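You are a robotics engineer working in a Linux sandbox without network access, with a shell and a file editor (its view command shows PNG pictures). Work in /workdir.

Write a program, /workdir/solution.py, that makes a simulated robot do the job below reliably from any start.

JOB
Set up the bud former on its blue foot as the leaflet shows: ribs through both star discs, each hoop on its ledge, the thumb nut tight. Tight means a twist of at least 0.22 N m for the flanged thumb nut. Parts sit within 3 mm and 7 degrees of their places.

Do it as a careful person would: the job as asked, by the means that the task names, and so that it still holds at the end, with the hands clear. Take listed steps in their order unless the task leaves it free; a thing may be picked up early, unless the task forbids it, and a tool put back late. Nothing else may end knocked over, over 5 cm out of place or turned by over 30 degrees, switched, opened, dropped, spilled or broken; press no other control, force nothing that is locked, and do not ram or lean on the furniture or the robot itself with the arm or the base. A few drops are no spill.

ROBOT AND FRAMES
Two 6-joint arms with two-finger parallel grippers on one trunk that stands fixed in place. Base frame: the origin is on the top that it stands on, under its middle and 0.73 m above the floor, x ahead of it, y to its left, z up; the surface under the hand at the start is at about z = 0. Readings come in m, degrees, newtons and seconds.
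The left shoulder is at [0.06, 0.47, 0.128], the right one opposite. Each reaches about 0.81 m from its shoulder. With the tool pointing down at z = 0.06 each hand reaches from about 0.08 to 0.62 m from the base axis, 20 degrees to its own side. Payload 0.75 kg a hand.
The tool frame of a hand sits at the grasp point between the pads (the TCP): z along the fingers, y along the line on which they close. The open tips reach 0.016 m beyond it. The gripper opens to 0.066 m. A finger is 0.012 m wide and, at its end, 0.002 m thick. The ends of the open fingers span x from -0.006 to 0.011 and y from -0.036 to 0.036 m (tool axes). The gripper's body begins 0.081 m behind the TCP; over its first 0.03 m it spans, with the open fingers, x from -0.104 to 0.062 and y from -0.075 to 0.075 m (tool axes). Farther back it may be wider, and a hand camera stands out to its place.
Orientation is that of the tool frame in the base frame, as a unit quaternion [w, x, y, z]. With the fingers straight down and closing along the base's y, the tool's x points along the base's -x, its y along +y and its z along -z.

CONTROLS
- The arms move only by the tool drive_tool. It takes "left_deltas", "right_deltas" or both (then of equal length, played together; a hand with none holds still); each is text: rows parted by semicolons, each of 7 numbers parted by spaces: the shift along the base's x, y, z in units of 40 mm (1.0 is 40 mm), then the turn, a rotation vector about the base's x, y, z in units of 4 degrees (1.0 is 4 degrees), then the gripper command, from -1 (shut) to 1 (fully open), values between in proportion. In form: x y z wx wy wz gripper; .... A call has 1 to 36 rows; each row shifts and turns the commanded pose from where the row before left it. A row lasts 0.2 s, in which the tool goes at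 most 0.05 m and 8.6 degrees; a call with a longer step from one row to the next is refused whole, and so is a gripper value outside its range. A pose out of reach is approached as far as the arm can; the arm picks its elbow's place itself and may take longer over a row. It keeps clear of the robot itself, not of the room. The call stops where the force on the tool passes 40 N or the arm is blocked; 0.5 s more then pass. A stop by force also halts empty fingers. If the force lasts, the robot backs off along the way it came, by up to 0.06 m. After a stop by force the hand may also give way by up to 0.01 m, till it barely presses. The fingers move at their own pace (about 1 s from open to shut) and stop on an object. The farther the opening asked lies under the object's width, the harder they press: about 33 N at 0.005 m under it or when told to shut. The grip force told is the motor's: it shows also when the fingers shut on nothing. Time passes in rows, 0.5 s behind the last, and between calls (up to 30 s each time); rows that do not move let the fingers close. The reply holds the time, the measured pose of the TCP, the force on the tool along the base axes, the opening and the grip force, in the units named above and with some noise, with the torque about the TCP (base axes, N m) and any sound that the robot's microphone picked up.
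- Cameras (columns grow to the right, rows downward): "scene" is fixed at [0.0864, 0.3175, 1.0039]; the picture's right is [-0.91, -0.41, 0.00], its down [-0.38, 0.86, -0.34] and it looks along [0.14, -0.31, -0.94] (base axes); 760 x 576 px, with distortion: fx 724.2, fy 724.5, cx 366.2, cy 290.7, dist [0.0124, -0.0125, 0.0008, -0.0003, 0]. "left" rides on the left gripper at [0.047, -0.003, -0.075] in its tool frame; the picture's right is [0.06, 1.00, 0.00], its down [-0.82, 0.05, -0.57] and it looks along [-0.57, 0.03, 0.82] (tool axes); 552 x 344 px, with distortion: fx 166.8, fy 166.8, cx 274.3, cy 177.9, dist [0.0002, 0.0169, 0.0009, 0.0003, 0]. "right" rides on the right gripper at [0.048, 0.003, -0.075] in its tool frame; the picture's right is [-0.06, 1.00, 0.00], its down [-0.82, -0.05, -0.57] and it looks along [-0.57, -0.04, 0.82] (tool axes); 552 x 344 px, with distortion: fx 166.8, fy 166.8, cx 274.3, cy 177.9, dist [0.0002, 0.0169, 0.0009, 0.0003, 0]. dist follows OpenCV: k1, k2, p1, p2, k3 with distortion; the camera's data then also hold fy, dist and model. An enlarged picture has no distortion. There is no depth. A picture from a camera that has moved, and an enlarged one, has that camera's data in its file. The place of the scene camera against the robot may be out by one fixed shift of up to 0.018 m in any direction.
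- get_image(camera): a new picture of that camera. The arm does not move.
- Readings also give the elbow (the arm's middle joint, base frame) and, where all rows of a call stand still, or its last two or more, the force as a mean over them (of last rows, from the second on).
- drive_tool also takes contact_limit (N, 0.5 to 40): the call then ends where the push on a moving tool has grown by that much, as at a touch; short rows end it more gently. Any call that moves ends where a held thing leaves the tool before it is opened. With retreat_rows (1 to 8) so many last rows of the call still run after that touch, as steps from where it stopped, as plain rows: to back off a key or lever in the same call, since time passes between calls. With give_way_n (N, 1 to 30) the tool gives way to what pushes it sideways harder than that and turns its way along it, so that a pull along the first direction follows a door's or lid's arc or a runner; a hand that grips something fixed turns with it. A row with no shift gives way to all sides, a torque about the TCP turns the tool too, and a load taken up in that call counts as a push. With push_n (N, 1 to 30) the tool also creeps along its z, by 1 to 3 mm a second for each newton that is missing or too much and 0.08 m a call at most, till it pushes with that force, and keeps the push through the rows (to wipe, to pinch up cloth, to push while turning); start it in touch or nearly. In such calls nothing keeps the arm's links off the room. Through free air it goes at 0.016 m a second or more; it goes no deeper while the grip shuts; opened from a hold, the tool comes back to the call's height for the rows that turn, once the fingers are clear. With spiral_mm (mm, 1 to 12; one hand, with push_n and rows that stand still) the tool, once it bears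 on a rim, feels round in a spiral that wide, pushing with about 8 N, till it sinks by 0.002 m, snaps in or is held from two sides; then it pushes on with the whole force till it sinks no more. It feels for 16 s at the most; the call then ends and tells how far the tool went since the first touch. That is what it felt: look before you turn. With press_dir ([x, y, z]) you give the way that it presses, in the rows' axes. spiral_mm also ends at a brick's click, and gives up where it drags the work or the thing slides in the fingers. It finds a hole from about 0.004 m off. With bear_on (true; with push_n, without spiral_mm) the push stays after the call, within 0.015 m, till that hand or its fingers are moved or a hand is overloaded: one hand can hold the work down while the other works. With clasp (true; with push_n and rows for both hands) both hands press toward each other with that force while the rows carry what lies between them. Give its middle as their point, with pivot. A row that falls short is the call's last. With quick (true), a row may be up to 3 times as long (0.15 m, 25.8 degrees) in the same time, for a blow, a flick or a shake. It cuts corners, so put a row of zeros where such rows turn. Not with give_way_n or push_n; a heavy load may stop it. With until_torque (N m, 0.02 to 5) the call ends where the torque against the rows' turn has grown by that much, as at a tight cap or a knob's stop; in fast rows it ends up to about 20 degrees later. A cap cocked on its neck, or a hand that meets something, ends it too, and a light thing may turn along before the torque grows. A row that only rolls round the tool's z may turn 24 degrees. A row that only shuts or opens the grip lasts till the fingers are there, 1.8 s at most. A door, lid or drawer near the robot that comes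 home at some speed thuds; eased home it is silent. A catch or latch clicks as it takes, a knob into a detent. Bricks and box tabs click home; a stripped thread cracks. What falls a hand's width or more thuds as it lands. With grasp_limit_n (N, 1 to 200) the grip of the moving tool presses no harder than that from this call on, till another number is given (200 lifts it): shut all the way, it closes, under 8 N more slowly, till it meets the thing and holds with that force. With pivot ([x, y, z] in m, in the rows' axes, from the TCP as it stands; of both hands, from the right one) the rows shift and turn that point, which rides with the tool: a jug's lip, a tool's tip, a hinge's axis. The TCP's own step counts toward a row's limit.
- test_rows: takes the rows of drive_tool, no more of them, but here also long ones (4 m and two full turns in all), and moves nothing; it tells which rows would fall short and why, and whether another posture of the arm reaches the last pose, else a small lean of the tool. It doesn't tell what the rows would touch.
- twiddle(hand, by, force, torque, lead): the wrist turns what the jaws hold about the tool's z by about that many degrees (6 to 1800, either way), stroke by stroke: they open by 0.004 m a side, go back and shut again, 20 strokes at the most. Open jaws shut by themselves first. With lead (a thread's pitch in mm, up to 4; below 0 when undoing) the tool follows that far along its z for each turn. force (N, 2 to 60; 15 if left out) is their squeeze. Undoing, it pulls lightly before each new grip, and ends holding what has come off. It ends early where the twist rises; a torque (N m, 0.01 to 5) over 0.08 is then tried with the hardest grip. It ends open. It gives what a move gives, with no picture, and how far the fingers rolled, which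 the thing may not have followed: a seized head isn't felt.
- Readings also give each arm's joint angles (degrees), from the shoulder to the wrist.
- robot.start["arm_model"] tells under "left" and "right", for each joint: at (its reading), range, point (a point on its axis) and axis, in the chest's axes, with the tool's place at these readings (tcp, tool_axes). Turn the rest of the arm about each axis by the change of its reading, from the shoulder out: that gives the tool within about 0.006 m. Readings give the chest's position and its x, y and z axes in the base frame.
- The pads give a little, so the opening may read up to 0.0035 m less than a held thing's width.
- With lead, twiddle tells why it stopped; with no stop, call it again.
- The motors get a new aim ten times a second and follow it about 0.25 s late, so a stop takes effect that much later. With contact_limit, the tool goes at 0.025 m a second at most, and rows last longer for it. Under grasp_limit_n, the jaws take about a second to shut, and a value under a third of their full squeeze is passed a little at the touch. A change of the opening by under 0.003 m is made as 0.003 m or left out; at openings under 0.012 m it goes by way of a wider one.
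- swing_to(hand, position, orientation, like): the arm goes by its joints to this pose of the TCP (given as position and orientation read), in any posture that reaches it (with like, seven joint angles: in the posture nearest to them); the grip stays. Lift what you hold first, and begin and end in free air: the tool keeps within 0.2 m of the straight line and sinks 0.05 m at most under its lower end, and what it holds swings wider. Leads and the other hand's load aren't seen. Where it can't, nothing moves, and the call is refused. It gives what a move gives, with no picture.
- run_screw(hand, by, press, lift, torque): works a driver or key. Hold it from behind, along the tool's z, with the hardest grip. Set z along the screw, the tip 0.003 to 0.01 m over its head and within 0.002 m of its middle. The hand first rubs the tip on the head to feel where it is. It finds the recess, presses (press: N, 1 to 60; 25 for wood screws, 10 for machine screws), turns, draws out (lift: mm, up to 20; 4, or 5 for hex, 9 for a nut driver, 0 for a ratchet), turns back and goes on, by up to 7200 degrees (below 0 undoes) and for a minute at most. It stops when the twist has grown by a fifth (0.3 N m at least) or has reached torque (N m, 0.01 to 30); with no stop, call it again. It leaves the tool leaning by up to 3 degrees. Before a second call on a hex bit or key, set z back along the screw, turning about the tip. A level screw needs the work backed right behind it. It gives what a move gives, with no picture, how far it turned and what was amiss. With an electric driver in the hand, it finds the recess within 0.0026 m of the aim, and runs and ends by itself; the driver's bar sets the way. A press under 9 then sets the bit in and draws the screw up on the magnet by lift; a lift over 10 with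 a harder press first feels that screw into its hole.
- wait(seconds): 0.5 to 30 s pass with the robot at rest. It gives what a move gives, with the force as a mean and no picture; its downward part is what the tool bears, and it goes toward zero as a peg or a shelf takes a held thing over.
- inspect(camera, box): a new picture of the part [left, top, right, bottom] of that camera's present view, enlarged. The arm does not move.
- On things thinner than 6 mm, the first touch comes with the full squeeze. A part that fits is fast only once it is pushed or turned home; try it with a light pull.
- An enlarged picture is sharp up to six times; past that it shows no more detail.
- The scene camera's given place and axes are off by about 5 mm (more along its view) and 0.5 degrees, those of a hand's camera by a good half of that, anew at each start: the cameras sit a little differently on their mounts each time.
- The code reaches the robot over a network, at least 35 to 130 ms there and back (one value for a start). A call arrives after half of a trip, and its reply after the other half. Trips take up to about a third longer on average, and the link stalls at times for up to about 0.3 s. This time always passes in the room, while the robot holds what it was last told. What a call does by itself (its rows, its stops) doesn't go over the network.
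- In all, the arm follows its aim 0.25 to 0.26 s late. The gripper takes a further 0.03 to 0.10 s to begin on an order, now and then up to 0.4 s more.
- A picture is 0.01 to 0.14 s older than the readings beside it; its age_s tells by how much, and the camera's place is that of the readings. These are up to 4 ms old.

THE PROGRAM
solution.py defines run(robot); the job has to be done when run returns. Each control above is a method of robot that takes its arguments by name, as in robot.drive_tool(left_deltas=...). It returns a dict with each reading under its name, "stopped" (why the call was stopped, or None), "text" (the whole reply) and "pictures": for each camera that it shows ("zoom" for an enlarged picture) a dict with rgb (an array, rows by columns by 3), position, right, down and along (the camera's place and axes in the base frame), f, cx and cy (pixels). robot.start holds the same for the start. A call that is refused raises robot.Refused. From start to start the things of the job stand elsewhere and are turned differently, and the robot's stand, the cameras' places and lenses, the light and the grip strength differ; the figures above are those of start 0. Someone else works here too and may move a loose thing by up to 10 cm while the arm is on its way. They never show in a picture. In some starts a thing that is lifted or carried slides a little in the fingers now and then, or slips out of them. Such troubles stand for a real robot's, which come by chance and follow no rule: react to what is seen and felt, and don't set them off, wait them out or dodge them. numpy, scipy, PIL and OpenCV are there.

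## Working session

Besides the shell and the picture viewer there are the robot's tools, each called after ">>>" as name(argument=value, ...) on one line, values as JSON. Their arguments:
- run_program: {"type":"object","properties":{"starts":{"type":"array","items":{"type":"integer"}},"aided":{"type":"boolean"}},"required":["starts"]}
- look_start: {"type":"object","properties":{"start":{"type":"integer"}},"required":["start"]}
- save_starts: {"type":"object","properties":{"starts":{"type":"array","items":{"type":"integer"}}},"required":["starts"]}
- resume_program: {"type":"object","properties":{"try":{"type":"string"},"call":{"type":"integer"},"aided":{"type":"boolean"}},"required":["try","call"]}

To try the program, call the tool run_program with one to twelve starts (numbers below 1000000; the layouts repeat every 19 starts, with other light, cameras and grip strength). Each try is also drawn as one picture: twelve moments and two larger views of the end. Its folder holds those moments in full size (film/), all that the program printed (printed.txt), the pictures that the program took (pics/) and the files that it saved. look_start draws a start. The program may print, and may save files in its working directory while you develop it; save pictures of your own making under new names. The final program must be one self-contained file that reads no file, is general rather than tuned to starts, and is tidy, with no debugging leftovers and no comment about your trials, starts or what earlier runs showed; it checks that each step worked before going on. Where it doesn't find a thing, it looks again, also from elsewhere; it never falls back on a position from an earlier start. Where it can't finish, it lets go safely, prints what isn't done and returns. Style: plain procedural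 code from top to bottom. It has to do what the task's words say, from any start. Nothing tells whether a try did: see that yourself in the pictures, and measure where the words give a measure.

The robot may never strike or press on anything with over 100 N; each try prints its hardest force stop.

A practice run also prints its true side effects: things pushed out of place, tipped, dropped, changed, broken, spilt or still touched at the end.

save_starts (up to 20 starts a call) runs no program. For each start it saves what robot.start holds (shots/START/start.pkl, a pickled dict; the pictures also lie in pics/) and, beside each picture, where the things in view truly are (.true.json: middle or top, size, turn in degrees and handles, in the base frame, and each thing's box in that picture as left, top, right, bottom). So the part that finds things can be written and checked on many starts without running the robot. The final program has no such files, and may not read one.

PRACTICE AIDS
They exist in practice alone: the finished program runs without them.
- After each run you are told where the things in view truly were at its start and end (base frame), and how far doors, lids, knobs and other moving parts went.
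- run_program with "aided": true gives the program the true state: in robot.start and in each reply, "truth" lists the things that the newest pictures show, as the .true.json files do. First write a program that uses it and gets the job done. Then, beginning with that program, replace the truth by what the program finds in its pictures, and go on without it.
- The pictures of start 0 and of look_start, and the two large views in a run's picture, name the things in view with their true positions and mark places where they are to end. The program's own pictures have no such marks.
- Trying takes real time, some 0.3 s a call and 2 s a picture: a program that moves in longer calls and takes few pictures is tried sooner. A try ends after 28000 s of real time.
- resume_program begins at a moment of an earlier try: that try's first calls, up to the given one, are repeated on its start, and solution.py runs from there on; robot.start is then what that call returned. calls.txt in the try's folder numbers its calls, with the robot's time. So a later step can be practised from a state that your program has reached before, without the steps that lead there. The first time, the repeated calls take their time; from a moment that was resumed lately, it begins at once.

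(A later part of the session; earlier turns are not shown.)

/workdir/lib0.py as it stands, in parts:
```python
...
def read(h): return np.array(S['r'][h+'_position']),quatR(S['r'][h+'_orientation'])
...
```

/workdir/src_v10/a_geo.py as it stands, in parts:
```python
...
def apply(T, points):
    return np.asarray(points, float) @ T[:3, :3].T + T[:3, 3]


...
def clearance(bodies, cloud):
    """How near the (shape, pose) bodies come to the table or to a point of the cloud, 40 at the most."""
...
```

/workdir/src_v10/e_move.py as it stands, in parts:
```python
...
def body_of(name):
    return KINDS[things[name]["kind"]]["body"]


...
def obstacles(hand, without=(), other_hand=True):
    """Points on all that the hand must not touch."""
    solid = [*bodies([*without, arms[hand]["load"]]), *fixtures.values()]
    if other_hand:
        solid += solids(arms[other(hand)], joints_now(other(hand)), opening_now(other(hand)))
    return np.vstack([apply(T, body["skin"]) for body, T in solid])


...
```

```bash
cd /workdir && export OMP_NUM_THREADS=1 OPENBLAS_NUM_THREADS=1; timeout 400 python3 t88.py n 2>&1 | cut -c1-160 | tail -20; cut -c1-160 t88a.txt | tail -12
```

```text
0 171 middle hoop (array([338., -28., 119.]), 23) (332, -25, 118) 24s []
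1 160 small hoop (array([ 244., -168.,   18.]), 19) (240, -164, 20) 28s []
2 160 small hoop (array([ 245., -165.,   19.]), 26) (240, -164, 20) 21s []
3 157 large hoop (array([ 221., -122.,   35.]), 30) (220, -120, 37) 16s []
4 157 wide disc (array([342., 181.,  11.]), 11) None 4s []
5 158 narrow disc (array([458.,  25.,   4.]), 0) None 3s []
6 158 middle hoop (array([ 405., -143.,    9.]), 7) None 23s []
7 163 long sleeve (array([269., 210.,  40.]), 116) (465, 18, 12) 2s []
8 167 rib 2 None (183, 104, 19) 2s []
9 160 rib 3 (array([243.,   5.,  14.]), 100) None 2s []
10 169 narrow disc (array([492.,  24.,   4.]), 0) None 3s []
11 152 large hoop (array([332., -14.,  99.]), 37) (326, -14, 98) 15s []
12 154 large hoop (array([329.,  -3., 106.]), 50) (330, -5, 106) 22s []
13 168 narrow disc (array([432.,  19.,  20.]), 27) None 3s []
14 161 large hoop (array([ 216., -221.,   30.]), 0) None 5s []
15 153 wide disc (array([371.,  77.,  11.]), 10) None 4s []
   plan ('right', 4, array([ 225.12, -130.22,   35.74]))
2 160 small hoop (array([ 245., -165.,   19.]), 26) (240, -164, 20) 25s []
   plan ('right', 4, array([ 235.69, -202.43,   44.38]))
3 157 large hoop (array([ 221., -122.,   35.]), 30) (220, -120, 37) 17s []
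   plan ('right', 4, array([219.38, -54.77,  67.35]))
4 157 wide disc (array([342., 181.,  11.]), 11) None 4s []
   plan ('left', np.float64(54.39370088025665), array([341.33, 216.62,  19.1 ]))
5 158 narrow disc (array([458.,  25.,   4.]), 0) None 3s []
   plan ('right', np.float64(58.04930054324241), array([443.69,  11.85,  19.38]))
6 158 middle hoop (array([ 405., -143.,    9.]), 7) None 24s []
   plan ('right', 4, array([ 442.93, -188.88,   21.63]))
7 163 long sleeve None (465, 18, 12) 1s []
```

>>> run_program(starts=[178,192,172,174,177,179,186,188])

```text
start 178: the program ran to its end; ended at 1724 s after 698 calls; force stops 0; side effects: none; picture: runs/038_start178/film.png
truly, at the start (base frame, m): plywood rib middle [0.227, 0.096, 0.082], turned -81.0 degrees; plywood rib middle [0.263, 0.102, 0.082], turned -81.0 degrees; plywood rib middle [0.298, 0.107, 0.082], turned -81.0 degrees; plywood rib middle [0.334, 0.112, 0.082], turned -81.0 degrees; plywood rib middle [0.369, 0.118, 0.082], turned -81.0 degrees; plywood rib middle [0.405, 0.123, 0.082], turned -81.0 degrees; plywood rib middle [0.44, 0.129, 0.082], turned -81.0 degrees; plywood rib middle [0.476, 0.134, 0.082], turned -81.0 degrees; short sleeve middle [0.339, 0.307, 0.012], turned 4.0 degrees; wide star disc middle [0.22, 0.245, 0.028], turned 180.0 degrees; long sleeve middle [0.267, 0.316, 0.026], turned 174.0 degrees; narrow star disc middle [0.425, 0.245, 0.028], turned 180.0 degrees; large former hoop middle [0.147, -0.196, 0.03], turned 179.0 degrees; middle former hoop middle [0.305, -0.199, 0.03], turned 179.0 degrees; small former hoop middle [0.147, -0.196, 0.03], turned 179.0 degrees; flanged thumb nut middle [0.192, -0.056, 0.01], turned -159.0 degrees
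truly, at the end (base frame, m): plywood rib middle [0.274, -0.028, 0.086], turned 179.0 degrees; plywood rib middle [0.286, -0.062, 0.086], turned -135.0 degrees; plywood rib middle [0.289, 0.003, 0.086], turned 134.0 degrees; plywood rib middle [0.317, -0.077, 0.086], turned -91.0 degrees; plywood rib middle [0.322, 0.015, 0.086], turned 89.0 degrees; plywood rib middle [0.354, 0.0, 0.086], turned 44.0 degrees; plywood rib middle [0.351, -0.065, 0.086], turned -46.0 degrees; plywood rib middle [0.366, -0.033, 0.086], turned -1.0 degrees; short sleeve middle [0.32, -0.03, 0.034], turned -17.0 degrees; wide star disc middle [0.319, -0.031, 0.056], turned -2.0 degrees; long sleeve middle [0.32, -0.031, 0.086], turned 12.0 degrees; narrow star disc middle [0.32, -0.031, 0.116], turned 175.0 degrees; large former hoop middle [0.32, -0.031, 0.074], turned -92.0 degrees; middle former hoop middle [0.32, -0.031, 0.108], turned 17.0 degrees; small former hoop middle [0.32, -0.031, 0.138], turned 16.0 degrees; flanged thumb nut middle [0.32, -0.031, 0.166], turned -17.0 degrees
The bud former is set up and its nut is tight.

start 192: the program ran to its end; ended at 1745 s after 709 calls; force stops 0; side effects: none; picture: runs/038_start192/film.png
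truly, at the start (base frame, m): plywood rib middle [0.129, 0.134, 0.082], turned -92.0 degrees; plywood rib middle [0.165, 0.133, 0.082], turned -92.0 degrees; plywood rib middle [0.201, 0.132, 0.082], turned -92.0 degrees; plywood rib middle [0.237, 0.131, 0.082], turned -92.0 degrees; plywood rib middle [0.273, 0.13, 0.082], turned -92.0 degrees; plywood rib middle [0.309, 0.129, 0.082], turned -92.0 degrees; plywood rib middle [0.345, 0.128, 0.082], turned -92.0 degrees; plywood rib middle [0.381, 0.127, 0.082], turned -92.0 degrees; short sleeve middle [0.233, 0.332, 0.018], turned -118.0 degrees; wide star disc middle [0.278, 0.245, 0.028], turned -179.0 degrees; long sleeve middle [0.453, 0.047, 0.026], turned 33.0 degrees; narrow star disc middle [0.483, 0.25, 0.028], turned -179.0 degrees; large former hoop middle [0.284, -0.223, 0.03], turned 176.0 degrees; middle former hoop middle [0.441, -0.233, 0.03], turned 176.0 degrees; small former hoop middle [0.284, -0.223, 0.03], turned 176.0 degrees; flanged thumb nut middle [0.454, -0.048, 0.01], turned -89.0 degrees
truly, at the end (base frame, m): plywood rib middle [0.274, -0.028, 0.086], turned 179.0 degrees; plywood rib middle [0.289, 0.003, 0.086], turned 134.0 degrees; plywood rib middle [0.286, -0.061, 0.086], turned -136.0 degrees; plywood rib middle [0.322, 0.015, 0.086], turned 89.0 degrees; plywood rib middle [0.318, -0.077, 0.086], turned -91.0 degrees; plywood rib middle [0.354, 0.0, 0.086], turned 44.0 degrees; plywood rib middle [0.351, -0.065, 0.086], turned -46.0 degrees; plywood rib middle [0.366, -0.033, 0.086], turned -1.0 degrees; short sleeve middle [0.32, -0.031, 0.034], turned 34.0 degrees; wide star disc middle [0.32, -0.031, 0.056], turned -2.0 degrees; long sleeve middle [0.32, -0.031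, 0.086], turned 47.0 degrees; narrow star disc middle [0.32, -0.03, 0.116], turned 85.0 degrees; large former hoop middle [0.32, -0.031, 0.074], turned -23.0 degrees; middle former hoop middle [0.32, -0.031, 0.108], turned -73.0 degrees; small former hoop middle [0.32, -0.031, 0.138], turned -165.0 degrees; flanged thumb nut middle [0.32, -0.031, 0.166], turned 178.0 degrees
The bud former is set up and its nut is tight.

start 172: the program ran to its end; ended at 1789 s after 757 calls; force stops 0; side effects: none; picture: runs/038_start172/film.png
truly, at the start (base frame, m): plywood rib middle [0.076, 0.09, 0.082], turned -85.0 degrees; plywood rib middle [0.112, 0.094, 0.082], turned -85.0 degrees; plywood rib middle [0.148, 0.097, 0.082], turned -85.0 degrees; plywood rib middle [0.184, 0.101, 0.082], turned -85.0 degrees; plywood rib middle [0.22, 0.104, 0.082], turned -85.0 degrees; plywood rib middle [0.256, 0.107, 0.082], turned -85.0 degrees; plywood rib middle [0.291, 0.111, 0.082], turned -85.0 degrees; plywood rib middle [0.327, 0.114, 0.082], turned -85.0 degrees; short sleeve middle [0.215, 0.022, 0.018], turned 87.0 degrees; wide star disc middle [0.252, 0.26, 0.028], turned -177.0 degrees; long sleeve middle [0.459, 0.056, 0.026], turned -118.0 degrees; narrow star disc middle [0.456, 0.27, 0.028], turned -177.0 degrees; large former hoop middle [0.218, -0.23, 0.03], turned 180.0 degrees; middle former hoop middle [0.376, -0.232, 0.03], turned 180.0 degrees; small former hoop middle [0.218, -0.23, 0.03], turned 180.0 degrees; flanged thumb nut middle [0.122, -0.029, 0.01], turned 88.0 degrees
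truly, at the end (base frame, m): plywood rib middle [0.274, -0.03, 0.086], turned 179.0 degrees; plywood rib middle [0.288, 0.002, 0.086], turned 134.0 degrees; plywood rib middle [0.287, -0.063, 0.086], turned -136.0 degrees; plywood rib middle [0.32, 0.015, 0.086], turned 89.0 degrees; plywood rib middle [0.319, -0.077, 0.086], turned -91.0 degrees; plywood rib middle [0.352, 0.001, 0.086], turned 44.0 degrees; plywood rib middle [0.352, -0.064, 0.086], turned -46.0 degrees; plywood rib middle [0.366, -0.031, 0.086], turned -1.0 degrees; short sleeve middle [0.32, -0.03, 0.034], turned -37.0 degrees; wide star disc middle [0.32, -0.031, 0.056], turned -1.0 degrees; long sleeve middle [0.32, -0.031, 0.086], turned -135.0 degrees; narrow star disc middle [0.32, -0.031, 0.116], turned 89.0 degrees; large former hoop middle [0.32, -0.031, 0.074], turned 13.0 degrees; middle former hoop middle [0.32, -0.031, 0.108], turned -46.0 degrees; small former hoop middle [0.32, -0.03, 0.138], turned 67.0 degrees; flanged thumb nut middle [0.32, -0.031, 0.166], turned 133.0 degrees
Mishap: the short sleeve is not where it was
The bud former is set up and its nut is tight.

start 174: the program ran to its end; ended at 1994 s after 809 calls; force stops 0; side effects: none; picture: runs/038_start174/film.png
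truly, at the start (base frame, m): plywood rib middle [0.12, 0.088, 0.082], turned -82.0 degrees; plywood rib middle [0.156, 0.094, 0.082], turned -82.0 degrees; plywood rib middle [0.192, 0.099, 0.082], turned -82.0 degrees; plywood rib middle [0.227, 0.104, 0.082], turned -82.0 degrees; plywood rib middle [0.263, 0.109, 0.082], turned -82.0 degrees; plywood rib middle [0.299, 0.114, 0.082], turned -82.0 degrees; plywood rib middle [0.334, 0.12, 0.082], turned -82.0 degrees; plywood rib middle [0.37, 0.125, 0.082], turned -82.0 degrees; short sleeve middle [0.528, -0.013, 0.018], turned -43.0 degrees; wide star disc middle [0.317, 0.247, 0.028], turned -175.0 degrees; long sleeve middle [0.238, 0.325, 0.026], turned -77.0 degrees; narrow star disc middle [0.521, 0.265, 0.028], turned -175.0 degrees; large former hoop middle [0.334, -0.205, 0.03], turned -177.0 degrees; middle former hoop middle [0.492, -0.197, 0.03], turned -177.0 degrees; small former hoop middle [0.334, -0.205, 0.03], turned -177.0 degrees; flanged thumb nut middle [0.191, -0.149, 0.01], turned -19.0 degrees
truly, at the end (base frame, m): plywood rib middle [0.324, -0.03, 0.086], turned 179.0 degrees; plywood rib middle [0.338, 0.002, 0.086], turned 135.0 degrees; plywood rib middle [0.337, -0.063, 0.086], turned -136.0 degrees; plywood rib middle [0.37, 0.015, 0.086], turned 89.0 degrees; plywood rib middle [0.369, -0.076, 0.086], turned -91.0 degrees; plywood rib middle [0.403, 0.002, 0.086], turned 44.0 degrees; plywood rib middle [0.402, -0.063, 0.086], turned -46.0 degrees; plywood rib middle [0.416, -0.031, 0.086], turned -1.0 degrees; short sleeve middle [0.37, -0.031, 0.034], turned -112.0 degrees; wide star disc middle [0.37, -0.03, 0.056], turned -91.0 degrees; long sleeve middle [0.37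, -0.031, 0.086], turned 73.0 degrees; narrow star disc middle [0.37, -0.03, 0.116], turned 89.0 degrees; large former hoop middle [0.37, -0.031, 0.074], turned -61.0 degrees; middle former hoop middle [0.37, -0.031, 0.108], turned -107.0 degrees; small former hoop middle [0.37, -0.031, 0.138], turned 71.0 degrees; flanged thumb nut middle [0.37, -0.03, 0.166], turned -23.0 degrees
Mishap: the short sleeve is not where it was
Mishap: the left hand was stopped: stopped in row 7 (left hand): the held thing left the tool; the commanded pose is now the measured one
The bud former is set up and its nut is tight.

start 177: the program ran to its end; ended at 1782 s after 738 calls; force stops 0; side effects: none; picture: runs/038_start177/film.png
truly, at the start (base frame, m): plywood rib middle [0.202, 0.087, 0.082], turned -84.0 degrees; plywood rib middle [0.238, 0.091, 0.082], turned -84.0 degrees; plywood rib middle [0.274, 0.095, 0.082], turned -84.0 degrees; plywood rib middle [0.309, 0.099, 0.082], turned -84.0 degrees; plywood rib middle [0.345, 0.103, 0.082], turned -84.0 degrees; plywood rib middle [0.381, 0.107, 0.082], turned -84.0 degrees; plywood rib middle [0.417, 0.111, 0.082], turned -84.0 degrees; plywood rib middle [0.453, 0.115, 0.082], turned -84.0 degrees; short sleeve middle [0.177, -0.003, 0.018], turned -134.0 degrees; wide star disc middle [0.214, 0.322, 0.028], turned 159.0 degrees; long sleeve middle [0.487, 0.263, 0.026], turned -93.0 degrees; narrow star disc middle [0.406, 0.25, 0.028], turned 159.0 degrees; large former hoop middle [0.195, -0.216, 0.03], turned 177.0 degrees; middle former hoop middle [0.353, -0.223, 0.03], turned 177.0 degrees; small former hoop middle [0.195, -0.216, 0.03], turned 177.0 degrees; flanged thumb nut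 middle [0.054, 0.094, 0.01], turned 171.0 degrees
truly, at the end (base frame, m): plywood rib middle [0.274, -0.029, 0.086], turned 179.0 degrees; plywood rib middle [0.289, 0.003, 0.086], turned 134.0 degrees; plywood rib middle [0.286, -0.062, 0.086], turned -136.0 degrees; plywood rib middle [0.322, 0.015, 0.086], turned 89.0 degrees; plywood rib middle [0.318, -0.077, 0.086], turned -91.0 degrees; plywood rib middle [0.354, 0.0, 0.086], turned 44.0 degrees; plywood rib middle [0.35, -0.065, 0.086], turned -46.0 degrees; plywood rib middle [0.365, -0.033, 0.086], turned -1.0 degrees; short sleeve middle [0.319, -0.031, 0.034], turned 103.0 degrees; wide star disc middle [0.319, -0.031, 0.056], turned 88.0 degrees; long sleeve middle [0.319, -0.031, 0.086], turned -78.0 degrees; narrow star disc middle [0.32, -0.031, 0.116], turned 175.0 degrees; large former hoop middle [0.32, -0.031, 0.074], turned -102.0 degrees; middle former hoop middle [0.32, -0.031, 0.108], turned -41.0 degrees; small former hoop middle [0.32, -0.031, 0.138], turned 61.0 degrees; flanged thumb nut middle [0.32, -0.031, 0.166], turned -144.0 degrees
The bud former is set up and its nut is tight.

start 179: the program ran to its end; ended at 1662 s after 708 calls; force stops 0; side effects: none; picture: runs/038_start179/film.png
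truly, at the start (base frame, m): plywood rib middle [0.159, 0.105, 0.082], turned -90.0 degrees; plywood rib middle [0.195, 0.105, 0.082], turned -90.0 degrees; plywood rib middle [0.231, 0.106, 0.082], turned -90.0 degrees; plywood rib middle [0.267, 0.106, 0.082], turned -90.0 degrees; plywood rib middle [0.303, 0.106, 0.082], turned -90.0 degrees; plywood rib middle [0.339, 0.106, 0.082], turned -90.0 degrees; plywood rib middle [0.375, 0.106, 0.082], turned -90.0 degrees; plywood rib middle [0.411, 0.106, 0.082], turned -90.0 degrees; short sleeve middle [0.149, 0.255, 0.018], turned 105.0 degrees; wide star disc middle [0.238, 0.252, 0.028], turned 177.0 degrees; long sleeve middle [0.321, 0.324, 0.026], turned 136.0 degrees; narrow star disc middle [0.443, 0.243, 0.028], turned 177.0 degrees; large former hoop middle [0.239, -0.212, 0.03], turned 171.0 degrees; middle former hoop middle [0.395, -0.236, 0.03], turned 171.0 degrees; small former hoop middle [0.239, -0.212, 0.03], turned 171.0 degrees; flanged thumb nut middle [0.101, -0.003, 0.01], turned -76.0 degrees
truly, at the end (base frame, m): plywood rib middle [0.274, -0.028, 0.086], turned 179.0 degrees; plywood rib middle [0.289, 0.003, 0.086], turned 133.0 degrees; plywood rib middle [0.286, -0.062, 0.086], turned -135.0 degrees; plywood rib middle [0.318, -0.076, 0.086], turned -91.0 degrees; plywood rib middle [0.322, 0.015, 0.086], turned 88.0 degrees; plywood rib middle [0.354, 0.0, 0.086], turned 43.0 degrees; plywood rib middle [0.351, -0.065, 0.086], turned -46.0 degrees; plywood rib middle [0.366, -0.033, 0.086], turned -2.0 degrees; wide star disc middle [0.32, -0.03, 0.056], turned -2.0 degrees; long sleeve middle [0.319, -0.03, 0.086], turned -25.0 degrees; narrow star disc middle [0.32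, -0.03, 0.116], turned 175.0 degrees; large former hoop middle [0.32, -0.031, 0.074], turned -7.0 degrees; middle former hoop middle [0.32, -0.031, 0.108], turned -58.0 degrees; small former hoop middle [0.32, -0.031, 0.138], turned 64.0 degrees; flanged thumb nut middle [0.32, -0.031, 0.166], turned 103.0 degrees; pink petal middle [0.382, -0.495, 0.057], turned 0.0 degrees
The bud former is set up and its nut is tight.

start 186: the program ran to its end; ended at 1808 s after 742 calls; force stops 0; side effects: none; picture: runs/038_start186/film.png
truly, at the start (base frame, m): plywood rib middle [0.213, 0.134, 0.082], turned -93.0 degrees; plywood rib middle [0.249, 0.133, 0.082], turned -93.0 degrees; plywood rib middle [0.285, 0.131, 0.082], turned -93.0 degrees; plywood rib middle [0.321, 0.129, 0.082], turned -93.0 degrees; plywood rib middle [0.356, 0.127, 0.082], turned -93.0 degrees; plywood rib middle [0.392, 0.125, 0.082], turned -93.0 degrees; plywood rib middle [0.428, 0.123, 0.082], turned -93.0 degrees; plywood rib middle [0.464, 0.121, 0.082], turned -93.0 degrees; short sleeve middle [0.451, -0.023, 0.018], turned 83.0 degrees; wide star disc middle [0.256, 0.253, 0.028], turned 179.0 degrees; long sleeve middle [0.285, 0.33, 0.026], turned 133.0 degrees; narrow star disc middle [0.461, 0.249, 0.028], turned 179.0 degrees; large former hoop middle [0.21, -0.207, 0.03], turned 170.0 degrees; middle former hoop middle [0.365, -0.235, 0.03], turned 170.0 degrees; small former hoop middle [0.21, -0.207, 0.03], turned 170.0 degrees; flanged thumb nut middle [0.112, 0.126, 0.01], turned 176.0 degrees
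truly, at the end (base frame, m): plywood rib middle [0.274, -0.028, 0.086], turned 179.0 degrees; plywood rib middle [0.289, 0.004, 0.086], turned 134.0 degrees; plywood rib middle [0.286, -0.061, 0.086], turned -136.0 degrees; plywood rib middle [0.318, -0.076, 0.086], turned -91.0 degrees; plywood rib middle [0.322, 0.016, 0.086], turned 89.0 degrees; plywood rib middle [0.354, 0.001, 0.086], turned 44.0 degrees; plywood rib middle [0.351, -0.064, 0.086], turned -46.0 degrees; plywood rib middle [0.366, -0.032, 0.086], turned -1.0 degrees; short sleeve middle [0.32, -0.03, 0.034], turned -10.0 degrees; wide star disc middle [0.32, -0.03, 0.056], turned -2.0 degrees; long sleeve middle [0.32, -0.03, 0.086], turned -169.0 degrees; narrow star disc middle [0.32, -0.03, 0.116], turned 175.0 degrees; large former hoop middle [0.32, -0.03, 0.074], turned -9.0 degrees; middle former hoop middle [0.32, -0.03, 0.108], turned -48.0 degrees; small former hoop middle [0.32, -0.031, 0.138], turned -162.0 degrees; flanged thumb nut middle [0.32, -0.03, 0.166], turned 122.0 degrees
The bud former is set up and its nut is tight.

start 188: the program ran to its end; ended at 1832 s after 757 calls; force stops 0; side effects: none; picture: runs/038_start188/film.png
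truly, at the start (base frame, m): plywood rib middle [0.196, 0.129, 0.082], turned -88.0 degrees; plywood rib middle [0.232, 0.13, 0.082], turned -88.0 degrees; plywood rib middle [0.268, 0.131, 0.082], turned -88.0 degrees; plywood rib middle [0.304, 0.132, 0.082], turned -88.0 degrees; plywood rib middle [0.34, 0.133, 0.082], turned -88.0 degrees; plywood rib middle [0.376, 0.134, 0.082], turned -88.0 degrees; plywood rib middle [0.412, 0.135, 0.082], turned -88.0 degrees; plywood rib middle [0.448, 0.136, 0.082], turned -88.0 degrees; short sleeve middle [0.19, 0.337, 0.018], turned -27.0 degrees; wide star disc middle [0.274, 0.271, 0.028], turned 177.0 degrees; long sleeve middle [0.469, -0.029, 0.026], turned -52.0 degrees; narrow star disc middle [0.478, 0.26, 0.028], turned 177.0 degrees; large former hoop middle [0.278, -0.228, 0.03], turned -180.0 degrees; middle former hoop middle [0.436, -0.227, 0.03], turned -180.0 degrees; small former hoop middle [0.278, -0.228, 0.03], turned -180.0 degrees; flanged thumb nut middle [0.45, 0.046, 0.01], turned 175.0 degrees
truly, at the end (base frame, m): plywood rib middle [0.274, -0.03, 0.086], turned -180.0 degrees; plywood rib middle [0.288, 0.002, 0.086], turned 134.0 degrees; plywood rib middle [0.287, -0.063, 0.086], turned -136.0 degrees; plywood rib middle [0.319, -0.077, 0.086], turned -91.0 degrees; plywood rib middle [0.321, 0.015, 0.086], turned 89.0 degrees; plywood rib middle [0.353, 0.002, 0.086], turned 44.0 degrees; plywood rib middle [0.352, -0.064, 0.086], turned -46.0 degrees; plywood rib middle [0.366, -0.031, 0.086], turned -1.0 degrees; short sleeve middle [0.319, -0.031, 0.034], turned 121.0 degrees; wide star disc middle [0.32, -0.031, 0.056], turned -1.0 degrees; long sleeve middle [0.32, -0.031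, 0.086], turned -16.0 degrees; narrow star disc middle [0.32, -0.031, 0.116], turned 179.0 degrees; large former hoop middle [0.32, -0.031, 0.074], turned -18.0 degrees; middle former hoop middle [0.32, -0.031, 0.108], turned -65.0 degrees; small former hoop middle [0.32, -0.031, 0.138], turned 68.0 degrees; flanged thumb nut middle [0.32, -0.031, 0.166], turned -149.0 degrees
Mishap: the short sleeve is not where it was
The bud former is set up and its nut is tight.
```

```bash
cd /workdir; grep -h twists runs/038_start*/log.txt | cut -c1-120; grep -B14 -A26 "held thing left" runs/038_start174/log.txt | grep -vE " land | foot |cand|TEXT" | cut -c1-170 | head -60; grep -hE "SET (large|middle|small)" runs/038_start*/log.txt | sed -E 's/.*hoop //' | tr -d '[]' | awk '{printf "%.2f:%.1f/%.1f/%.1f  ", $1, sqrt($2*$2+$3*$3), $4, sqrt($5*$5+$6*$6)} END{print ""}'; grep -h "MISSING" runs/038_start*/log.txt
```

```text
1759.8 4664 twists [0.   0.   0.26 0.33 0.33]
1964.0 5077 twists [0.   0.   0.13 0.24 0.24 0.3  0.31 0.35 0.38]
1752.6 4603 twists [0.   0.   0.17 0.17 0.19 0.24 0.28 0.29 0.39 0.41]
1693.6 4518 twists [0.   0.   0.22 0.23 0.3  0.34 0.42]
1632.6 4135 twists [0.   0.   0.21 0.19 0.22 0.22 0.37 0.34]
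1778.4 4677 twists [0.   0.   0.22 0.22 0.27 0.26 0.31 0.28 0.33 0.39]
1802.8 4509 twists [0.   0.   0.15 0.21 0.23 0.3  0.33 0.36]
1715.0 4428 twists [0.   0.   0.19 0.19 0.24 0.3  0.31 0.4  0.41]
 297.0  566 CHECKPOINT ['wide disc'] 119
 297.0  568 PLAN wide disc 3.62 ('left', np.float64(54.39370088025665), 30, array([ -0.  , -43.39,  10.16]))
 316.9  595 pic 42 sight 0.95 wide disc
 316.9  595 see wide disc 0.95 [ 0.38 -0.57  0.61  0.23  0.35  0.14]
 320.6  601 pic 43 sight 0.94 wide disc
 320.6  601 see wide disc 0.94 [  0.08  -0.01  -0.12  -0.45   0.53 -90.05]
 328.6  612 shut 52.9 19.5 [-0.14  0.51  1.27  0.04  0.01  0.18] 20.64
 328.6  612 square wide disc [0.94 0.34]
 331.7  617 pic 44 sight 0.97 wide disc
 331.7  617 hold 0 0.97 [ 0.16 -0.22 -0.19 -0.31  0.03  0.54] 52.9
 331.7  618 PLACE wide disc left drop 0 -89.67
 335.0  623 PRINT Mishap: the left hand was stopped: stopped in row 7 (left hand): the held thing left the tool; the commanded pose is now the measured one
 335.0  624 pic 45 mishap 
 348.0  639 refoot 0.88 [-0.07  1.14 -0.6   0.06 -0.03 -0.11]
 348.0  639 pic 46 refoot 0.88 foot
 348.0  641 refoot2 [-0.48  0.93  0.35 -0.15  0.02 -0.06]
 348.0  641 pic 47 refoot2 0.88 foot
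 348.0  642 pic 49 sight 0.26 wide disc
 348.0  642 SET wide disc 0.27 [ 1.69 -4.22 -3.47  0.67  2.51  0.1 ]
 348.0  644 pic 51 sight 0.21 wide disc
 348.0  644 SET wide disc 0.2 [-0.29  2.    6.14 -0.14 -0.52 -0.04]
 360.8  655 pic 52 survey 
 364.8  660 pic 53 survey 
 368.8  667 pic 54 survey 
 368.8  671 square wide disc [1.82 2.79]
--
 408.1  724 shut 52.9 20.0 [-1.47 -0.25 -1.69 -0.12  0.24  0.14] 12.08
 408.1  724 square wide disc [0.94 0.28]
 411.1  730 pic 57 sight 0.98 wide disc
 411.1  730 hold 0 0.98 [ 0.57  0.31  0.23  1.17 -1.07  0.78] 52.9
 411.1  730 PLACE wide disc left drop 16 -89.73
 421.3  744 pic 58 sight 0.98 wide disc
 421.3  744 hold 0 0.98 [0.09 0.01 0.09 0.09 0.4  0.06] 52.9
 423.6  748 feed 33.19 [  0.28   1.04 -33.19   0.18   0.05   0.29] [-2.2  5.  -3.4]
 425.5  751 feed 24.12 [ -1.13   0.7  -24.12  -0.03   0.14   0.21] [ 3.6 -4.7  2.6]
 427.3  754 feed 16.07 [ -0.72  -0.22 -16.07  -0.1    0.14  -0.1 ] [ 1.3 -3.7  1.5]
 429.1  757 feed 5.84 [-1.08 -0.63 -5.84 -0.21 -0.05 -0.01] [-1.3  4.9 -3.7]
 431.2  760 TROUBLE the left hand was stopped: stopped in row 5 (left hand): the held thing left the tool; the commanded pose is now the measured one
 437.5  770 pic 61 sight 0.97 wide disc
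 437.5  770 SET wide disc 0.97 [-0.92  0.87  0.9  -0.11 -0.09  0.76]
 437.5  770 CHECKPOINT ['long sleeve'] 181
 437.5  774 PLAN long sleeve 1.04 ('left', 24, 40, array([ 7.06,  0.  , 45.52]))
 449.4  787 pic 62 sight 0.99 long sleeve
 449.4  787 see long sleeve 0.99 [-0.23  1.41  2.23  0.33  0.32  0.29]
 452.9  792 pic 63 sight 1.0 long sleeve
 452.9  792 see long sleeve 1.0 [  0.19   0.25   0.15  -0.05   0.1  -15.65]
 456.9  797 shut 23.0 20.6 [ 0.59  0.81 -0.29  0.35 -0.01  0.48] 30.17
 459.9  804 pic 64 sight 0.99 long sleeve
 459.9  804 hold 0 0.99 [-0.    0.21  0.09 -0.11 -0.03 -0.08] 23.0
 459.9  804 PLACE long sleeve left drop 0 165.45
 472.4  825 pic 65 sight 0.98 long sleeve
 472.4  825 hold 0 0.98 [-0.14 -0.   -0.02  0.03 -0.01 -0.02] 23.0
 482.4  841 feed 34.02 [ -0.41   0.05 -34.02   0.29   0.17  -0.28] [ 0.8  0.9 -1.6]
 484.3  844 feed 26.23 [ -0.35   0.69 -26.23   0.27   0.07   0.05] [  5.4 -13.3   5.8]
 486.1  847 feed 17.81 [ -0.41  -0.58 -17.81  -0.2    0.13  -0.03] [ 1.1 -0.5 -1.3]
0.79:1.2/1.5/1.4  0.85:1.7/1.2/0.4  0.81:1.0/0.8/0.8  0.93:1.1/0.8/0.2  0.89:1.3/0.7/0.4  0.89:0.6/0.4/1.1  0.82:1.5/0.4/0.7  0.78:0.8/1.8/0.1  0.82:0.4/0.5/0.3  0.91:1.3/0.4/1.0  0.96:1.2/1.6/0.7  0.89:1.7/-0.2/0.6  0.66:1.1/-0.2/2.9  0.73:0.6/1.4/0.5  0.78:0.6/0.3/1.1  0.78:0.1/1.2/1.2  0.88:1.3/1.4/0.8  0.83:1.4/-0.8/1.4  0.78:0.6/1.7/0.7  0.96:1.4/1.0/0.6  0.91:0.5/1.8/0.6  0.92:0.8/0.5/0.9  0.92:1.1/1.1/0.5  0.87:0.9/-0.5/0.3  
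 150.2  338 MISSING []
 156.2  336 MISSING []
 153.2  325 MISSING []
 155.7  324 MISSING []
 150.4  329 MISSING []
 155.0  338 MISSING []
 153.6  337 MISSING []
 155.9  335 MISSING []
```

View /workdir/runs/038_start174/film.png

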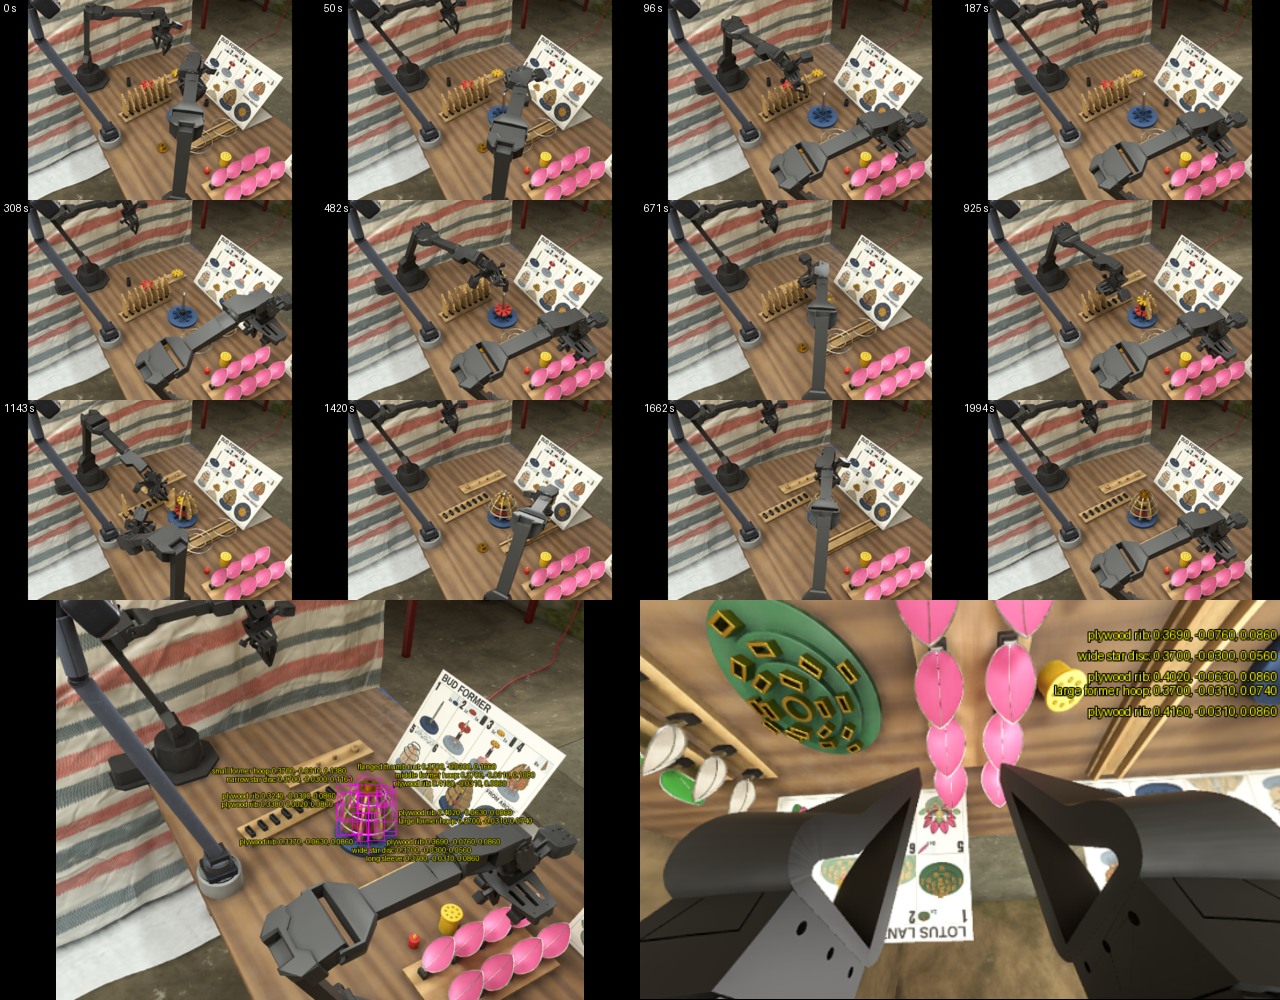

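```bash
cd /workdir && ls runs | cut -c1-3 | uniq -c | awk '{printf "%s:%s ",$2,$1}'; echo; cat t88.py; sed -n 138,162p src/g_find.py
```

```text
002:1 003:1 004:1 005:1 006:2 007:1 008:1 009:2 010:6 011:12 012:3 013:1 014:1 015:4 016:1 017:4 018:4 019:1 020:1 021:1 022:1 023:1 024:1 025:1 026:12 027:6 028:8 029:8 030:8 031:1 033:8 034:1 035:1 036:1 037:8 038:8 
from dev import *
# identification of dropped parts: run, start, time, part, truth middle
CASES=[(33,'171',1165,'middle hoop',(332,-25,118)),(33,'160',1582,'small hoop',(240,-164,20)),(33,'160',1481,'small hoop',(240,-164,20)),(33,'157',1378,'large hoop',(220,-120,37)),
(33,'157',317,'wide disc',None),(33,'158',0,'narrow disc',None),(33,'158',1200,'middle hoop',None),(33,'163',400,'long sleeve',(465,18,12)),(33,'167',930,'rib 2',(183,104,19)),(33,'160',879,'rib 3',None),(33,'169',300,'narrow disc',None),
(30,'152',1200,'large hoop',(326,-14,98)),(30,'154',1100,'large hoop',(330,-5,106)),(30,'168',200,'narrow disc',None),(30,'161',1000,'large hoop',None),(30,'153',200,'wide disc',None)]
sel=[int(a) for a in sys.argv[2:]] or range(len(CASES)); ims=[]
for k in sel:
    r,s,t,n,tr=CASES[k]
    load_state(r,s,0); V=views(r,s); ids=[i for i,d in enumerate(V) if d and d['tag']=='survey' and d['readings']['clock']>max(t,170)][:3]
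    vs=[restore(V[i]) for i in ids]; things[n]['T']=None; t0=time.time()
    if not things[n]['last']: print(k,'no last'); continue
    QUIET[0]=True; C=[]
    def log(*a):
        if a[0]=='cand': C.append('%s %.0f %.2f'%(a[2].round(),a[3],a[4]))
    identify([n],vs,apply(things[n]['last'][0],body_of(n)['middle'])*(1,1,0),160)
    T=things[n]['T']; print(k,s,n,None if T is None else (apply(T,body_of(n)['middle']).round(),round(tilt_of(T))),tr,'%.0fs'%(time.time()-t0),C[:3],flush=True)
    if T is None or sys.argv[1]=='n': continue
    p=plan_pick(n,1); print('   plan',p and (p[0],p[4],(undrooped(things[n]['kind'],T@p[2])@p[3])[:3,3]),flush=True)
    return taken(skin + 3 * Z).mean() < 0.15


def identify(names, views, middle, reach):
    """Give each part the free place that the views bear out best, in doubt right side up. A fallen one may lie aslant."""
    fits = []
    for name in names:
        poses = candidates(things[name]["kind"], views, middle, reach)
        if "sleeve" in name:
            poses += distinct(name, [P for T in poses for P in sleeve_candidates(name, views, T)], 2)
        fits += [(name, *weigh(views, [(body_of(name), SAME)], T, (4, 4, 1, 0.3, 0.3, 6))) for T in poses]
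        if things[name]["touched"]:
            for T in poses + things[name]["last"] + (hung_candidates(name, views) if name in HOOPS else []):
                for _ in range(2):
                    T = fit(views, [(body_of(name), SAME)], T, ASLANT, bodies(), (12, 9, 6))[0]
                T, share = weigh(views, [(body_of(name), SAME)], T, ASLANT)
                fits += [(name, T, share - 0.05)] if apply(T, body_of(name)["corners"])[:, 2].min() > -5 else []
    for name, T, share in sorted(fits, key=lambda f: 0.05 * (f[1][2, 2] < -0.5) - f[2]):
        log("cand", name, T[:3, 3], tilt_of(T), share)
        if things[name]["T"] is None and share > 0.6 and has_room(name, T):
            things[name]["T"] = squared(views, things[name]["kind"], T)


def in_socket(views, T):
    """How well the views show a rib in the socket at T, and how it stands there."""
```

```bash
cd /workdir && for d in runs/026_start* ; do echo $d $(ls -l --time-style=+%H:%M $d/pics | awk 'NR==2{print $6}') $(stat -c %y $d/log.txt | cut -c12-16) $(tail -1 $d/log.txt | cut -c1-14); done; python3 - <<'EOF'
s=open('src/g_find.py').read()
old='''                fits += [(name, T, share - 0.05)] if apply(T, body_of(name)["corners"])[:, 2].min() > -5 else []
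'''
new='''                fits += [(name, T, share - 0.05)] if borne(name, T) else []
'''
assert old in s
s=s.replace(old,new)
s=s.replace('''def identify(names''','''def borne(name, T):
    """Whether a part at T rests on something, and neither floats nor lies sunk in the table."""
    lowest = apply(T, body_of(name)["corners"])[:, 2].min()
    return lowest > -5 and clearance([(body_of(name), T)], obstacles("left", [name], False)) < 6


def identify(names''')
open('src/g_find.py','w').write(s)
EOF
export OMP_NUM_THREADS=1 OPENBLAS_NUM_THREADS=1; sed -i 's/^    def log(\*a):/    def lg(*a):/; s/^    identify(\[n\]/    sys.modules["dev"].log=lg\n    identify([n]/' t88.py; (timeout 300 python3 t88.py n 0 1 2 3 4 5 > t88b.txt 2>&1 &) ; timeout 400 python3 t88.py n 7 6 8 9 10 11 12 13 14 15 2>&1 | cut -c1-200; sleep 20; cut -c1-200 t88b.txt
```

```text
runs/026_start0 00:00 22:29 162.4 342 ra
runs/026_start10 00:00 22:31 155.2 456 ra
runs/026_start12 00:00 22:31 157.8 479 ra
runs/026_start13 00:00 22:25 24.1 41 EN
runs/026_start14 00:00 22:32 163.4 509 ra
runs/026_start15 00:00 22:31 161.4 438 le
runs/026_start16 00:00 22:28 158.5 317 ra
runs/026_start17 00:00 22:32 158.7 495 ra
runs/026_start18 00:00 22:38 164.9 806 ra
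runs/026_start2 00:00 22:32 161.9 448 le
runs/026_start8 00:00 22:28 160.0 342 ra
runs/026_start9 00:00 22:38 165.1 807 ra
7 163 long sleeve (array([269., 210.,  40.]), 116) (465, 18, 12) 3s ['[270. 187.  51.] 116 0.63', '[370. 142.   8.] 87 0.44', '[263. 177.  12.] 90 0.41']
6 158 middle hoop (array([ 405., -143.,    9.]), 7) None 28s ['[ 405. -143.    9.] 7 0.87', '[ 405. -143.    9.] 7 0.87', '[ 407. -142.    2.] 0 0.76']
8 167 rib 2 None (183, 104, 19) 2s ['[423. 120.   3.] 90 0.50', '[419. 121.   5.] 92 0.44', '[353. 125.   3.] 90 0.44']
9 160 rib 3 (array([243.,   5.,  14.]), 100) None 3s ['[275. -67.  44.] 100 0.86', '[275. -67.  44.] 100 0.86', '[282. -72.   3.] 90 0.50']
10 169 narrow disc (array([492.,  24.,   4.]), 0) None 4s ['[492.  24.   0.] 0 0.77', '[489.  27.   5.] 4 0.75', '[489.  27.   5.] 4 0.75']
11 152 large hoop (array([332., -14.,  99.]), 37) (326, -14, 98) 17s ['[332. -14.  99.] 37 0.64', '[332. -14.  99.] 37 0.63', '[332. -14.  99.] 37 0.63']
12 154 large hoop (array([329.,  -3., 106.]), 50) (330, -5, 106) 24s ['[329.  -3. 106.] 50 0.81', '[329.  -3. 106.] 50 0.81', '[329.  -3. 106.] 50 0.81']
13 168 narrow disc (array([432.,  19.,  20.]), 27) None 3s ['[431.  18.  16.] 27 0.77', '[431.  18.  16.] 27 0.77', '[438.  12.   0.] 0 0.43']
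14 161 large hoop (array([ 216., -221.,   30.]), 0) None 6s ['[ 216. -221.   30.] 0 0.90', '[ 216. -221.   30.] 0 0.85', '[ 350. -222.   25.] 15 0.41']
15 153 wide disc (array([371.,  77.,  11.]), 10) None 4s ['[370.  77.   7.] 10 0.79', '[370.  77.   7.] 10 0.79', '[372.  76.   0.] 0 0.57']
0 171 middle hoop (array([338., -28., 119.]), 23) (332, -25, 118) 30s ['[338. -28. 119.] 23 0.72', '[338. -28. 119.] 23 0.71', '[340. -26. 116.] 24 0.64']
1 160 small hoop (array([ 244., -168.,   18.]), 19) (240, -164, 20) 37s ['[ 244. -168.   18.] 19 0.66', '[373.  15.  60.] 97 0.64', '[ 245. -169.    2.] 0 0.60']
2 160 small hoop (array([ 245., -165.,   19.]), 26) (240, -164, 20) 28s ['[ 245. -165.   19.] 26 0.71', '[ 245. -165.   19.] 26 0.71', '[309. -47.  94.] 28 0.70']
3 157 large hoop (array([ 221., -122.,   35.]), 30) (220, -120, 37) 18s ['[ 221. -122.   35.] 30 0.76', '[ 221. -122.   35.] 30 0.75', '[ 221. -122.   35.] 30 0.73']
```

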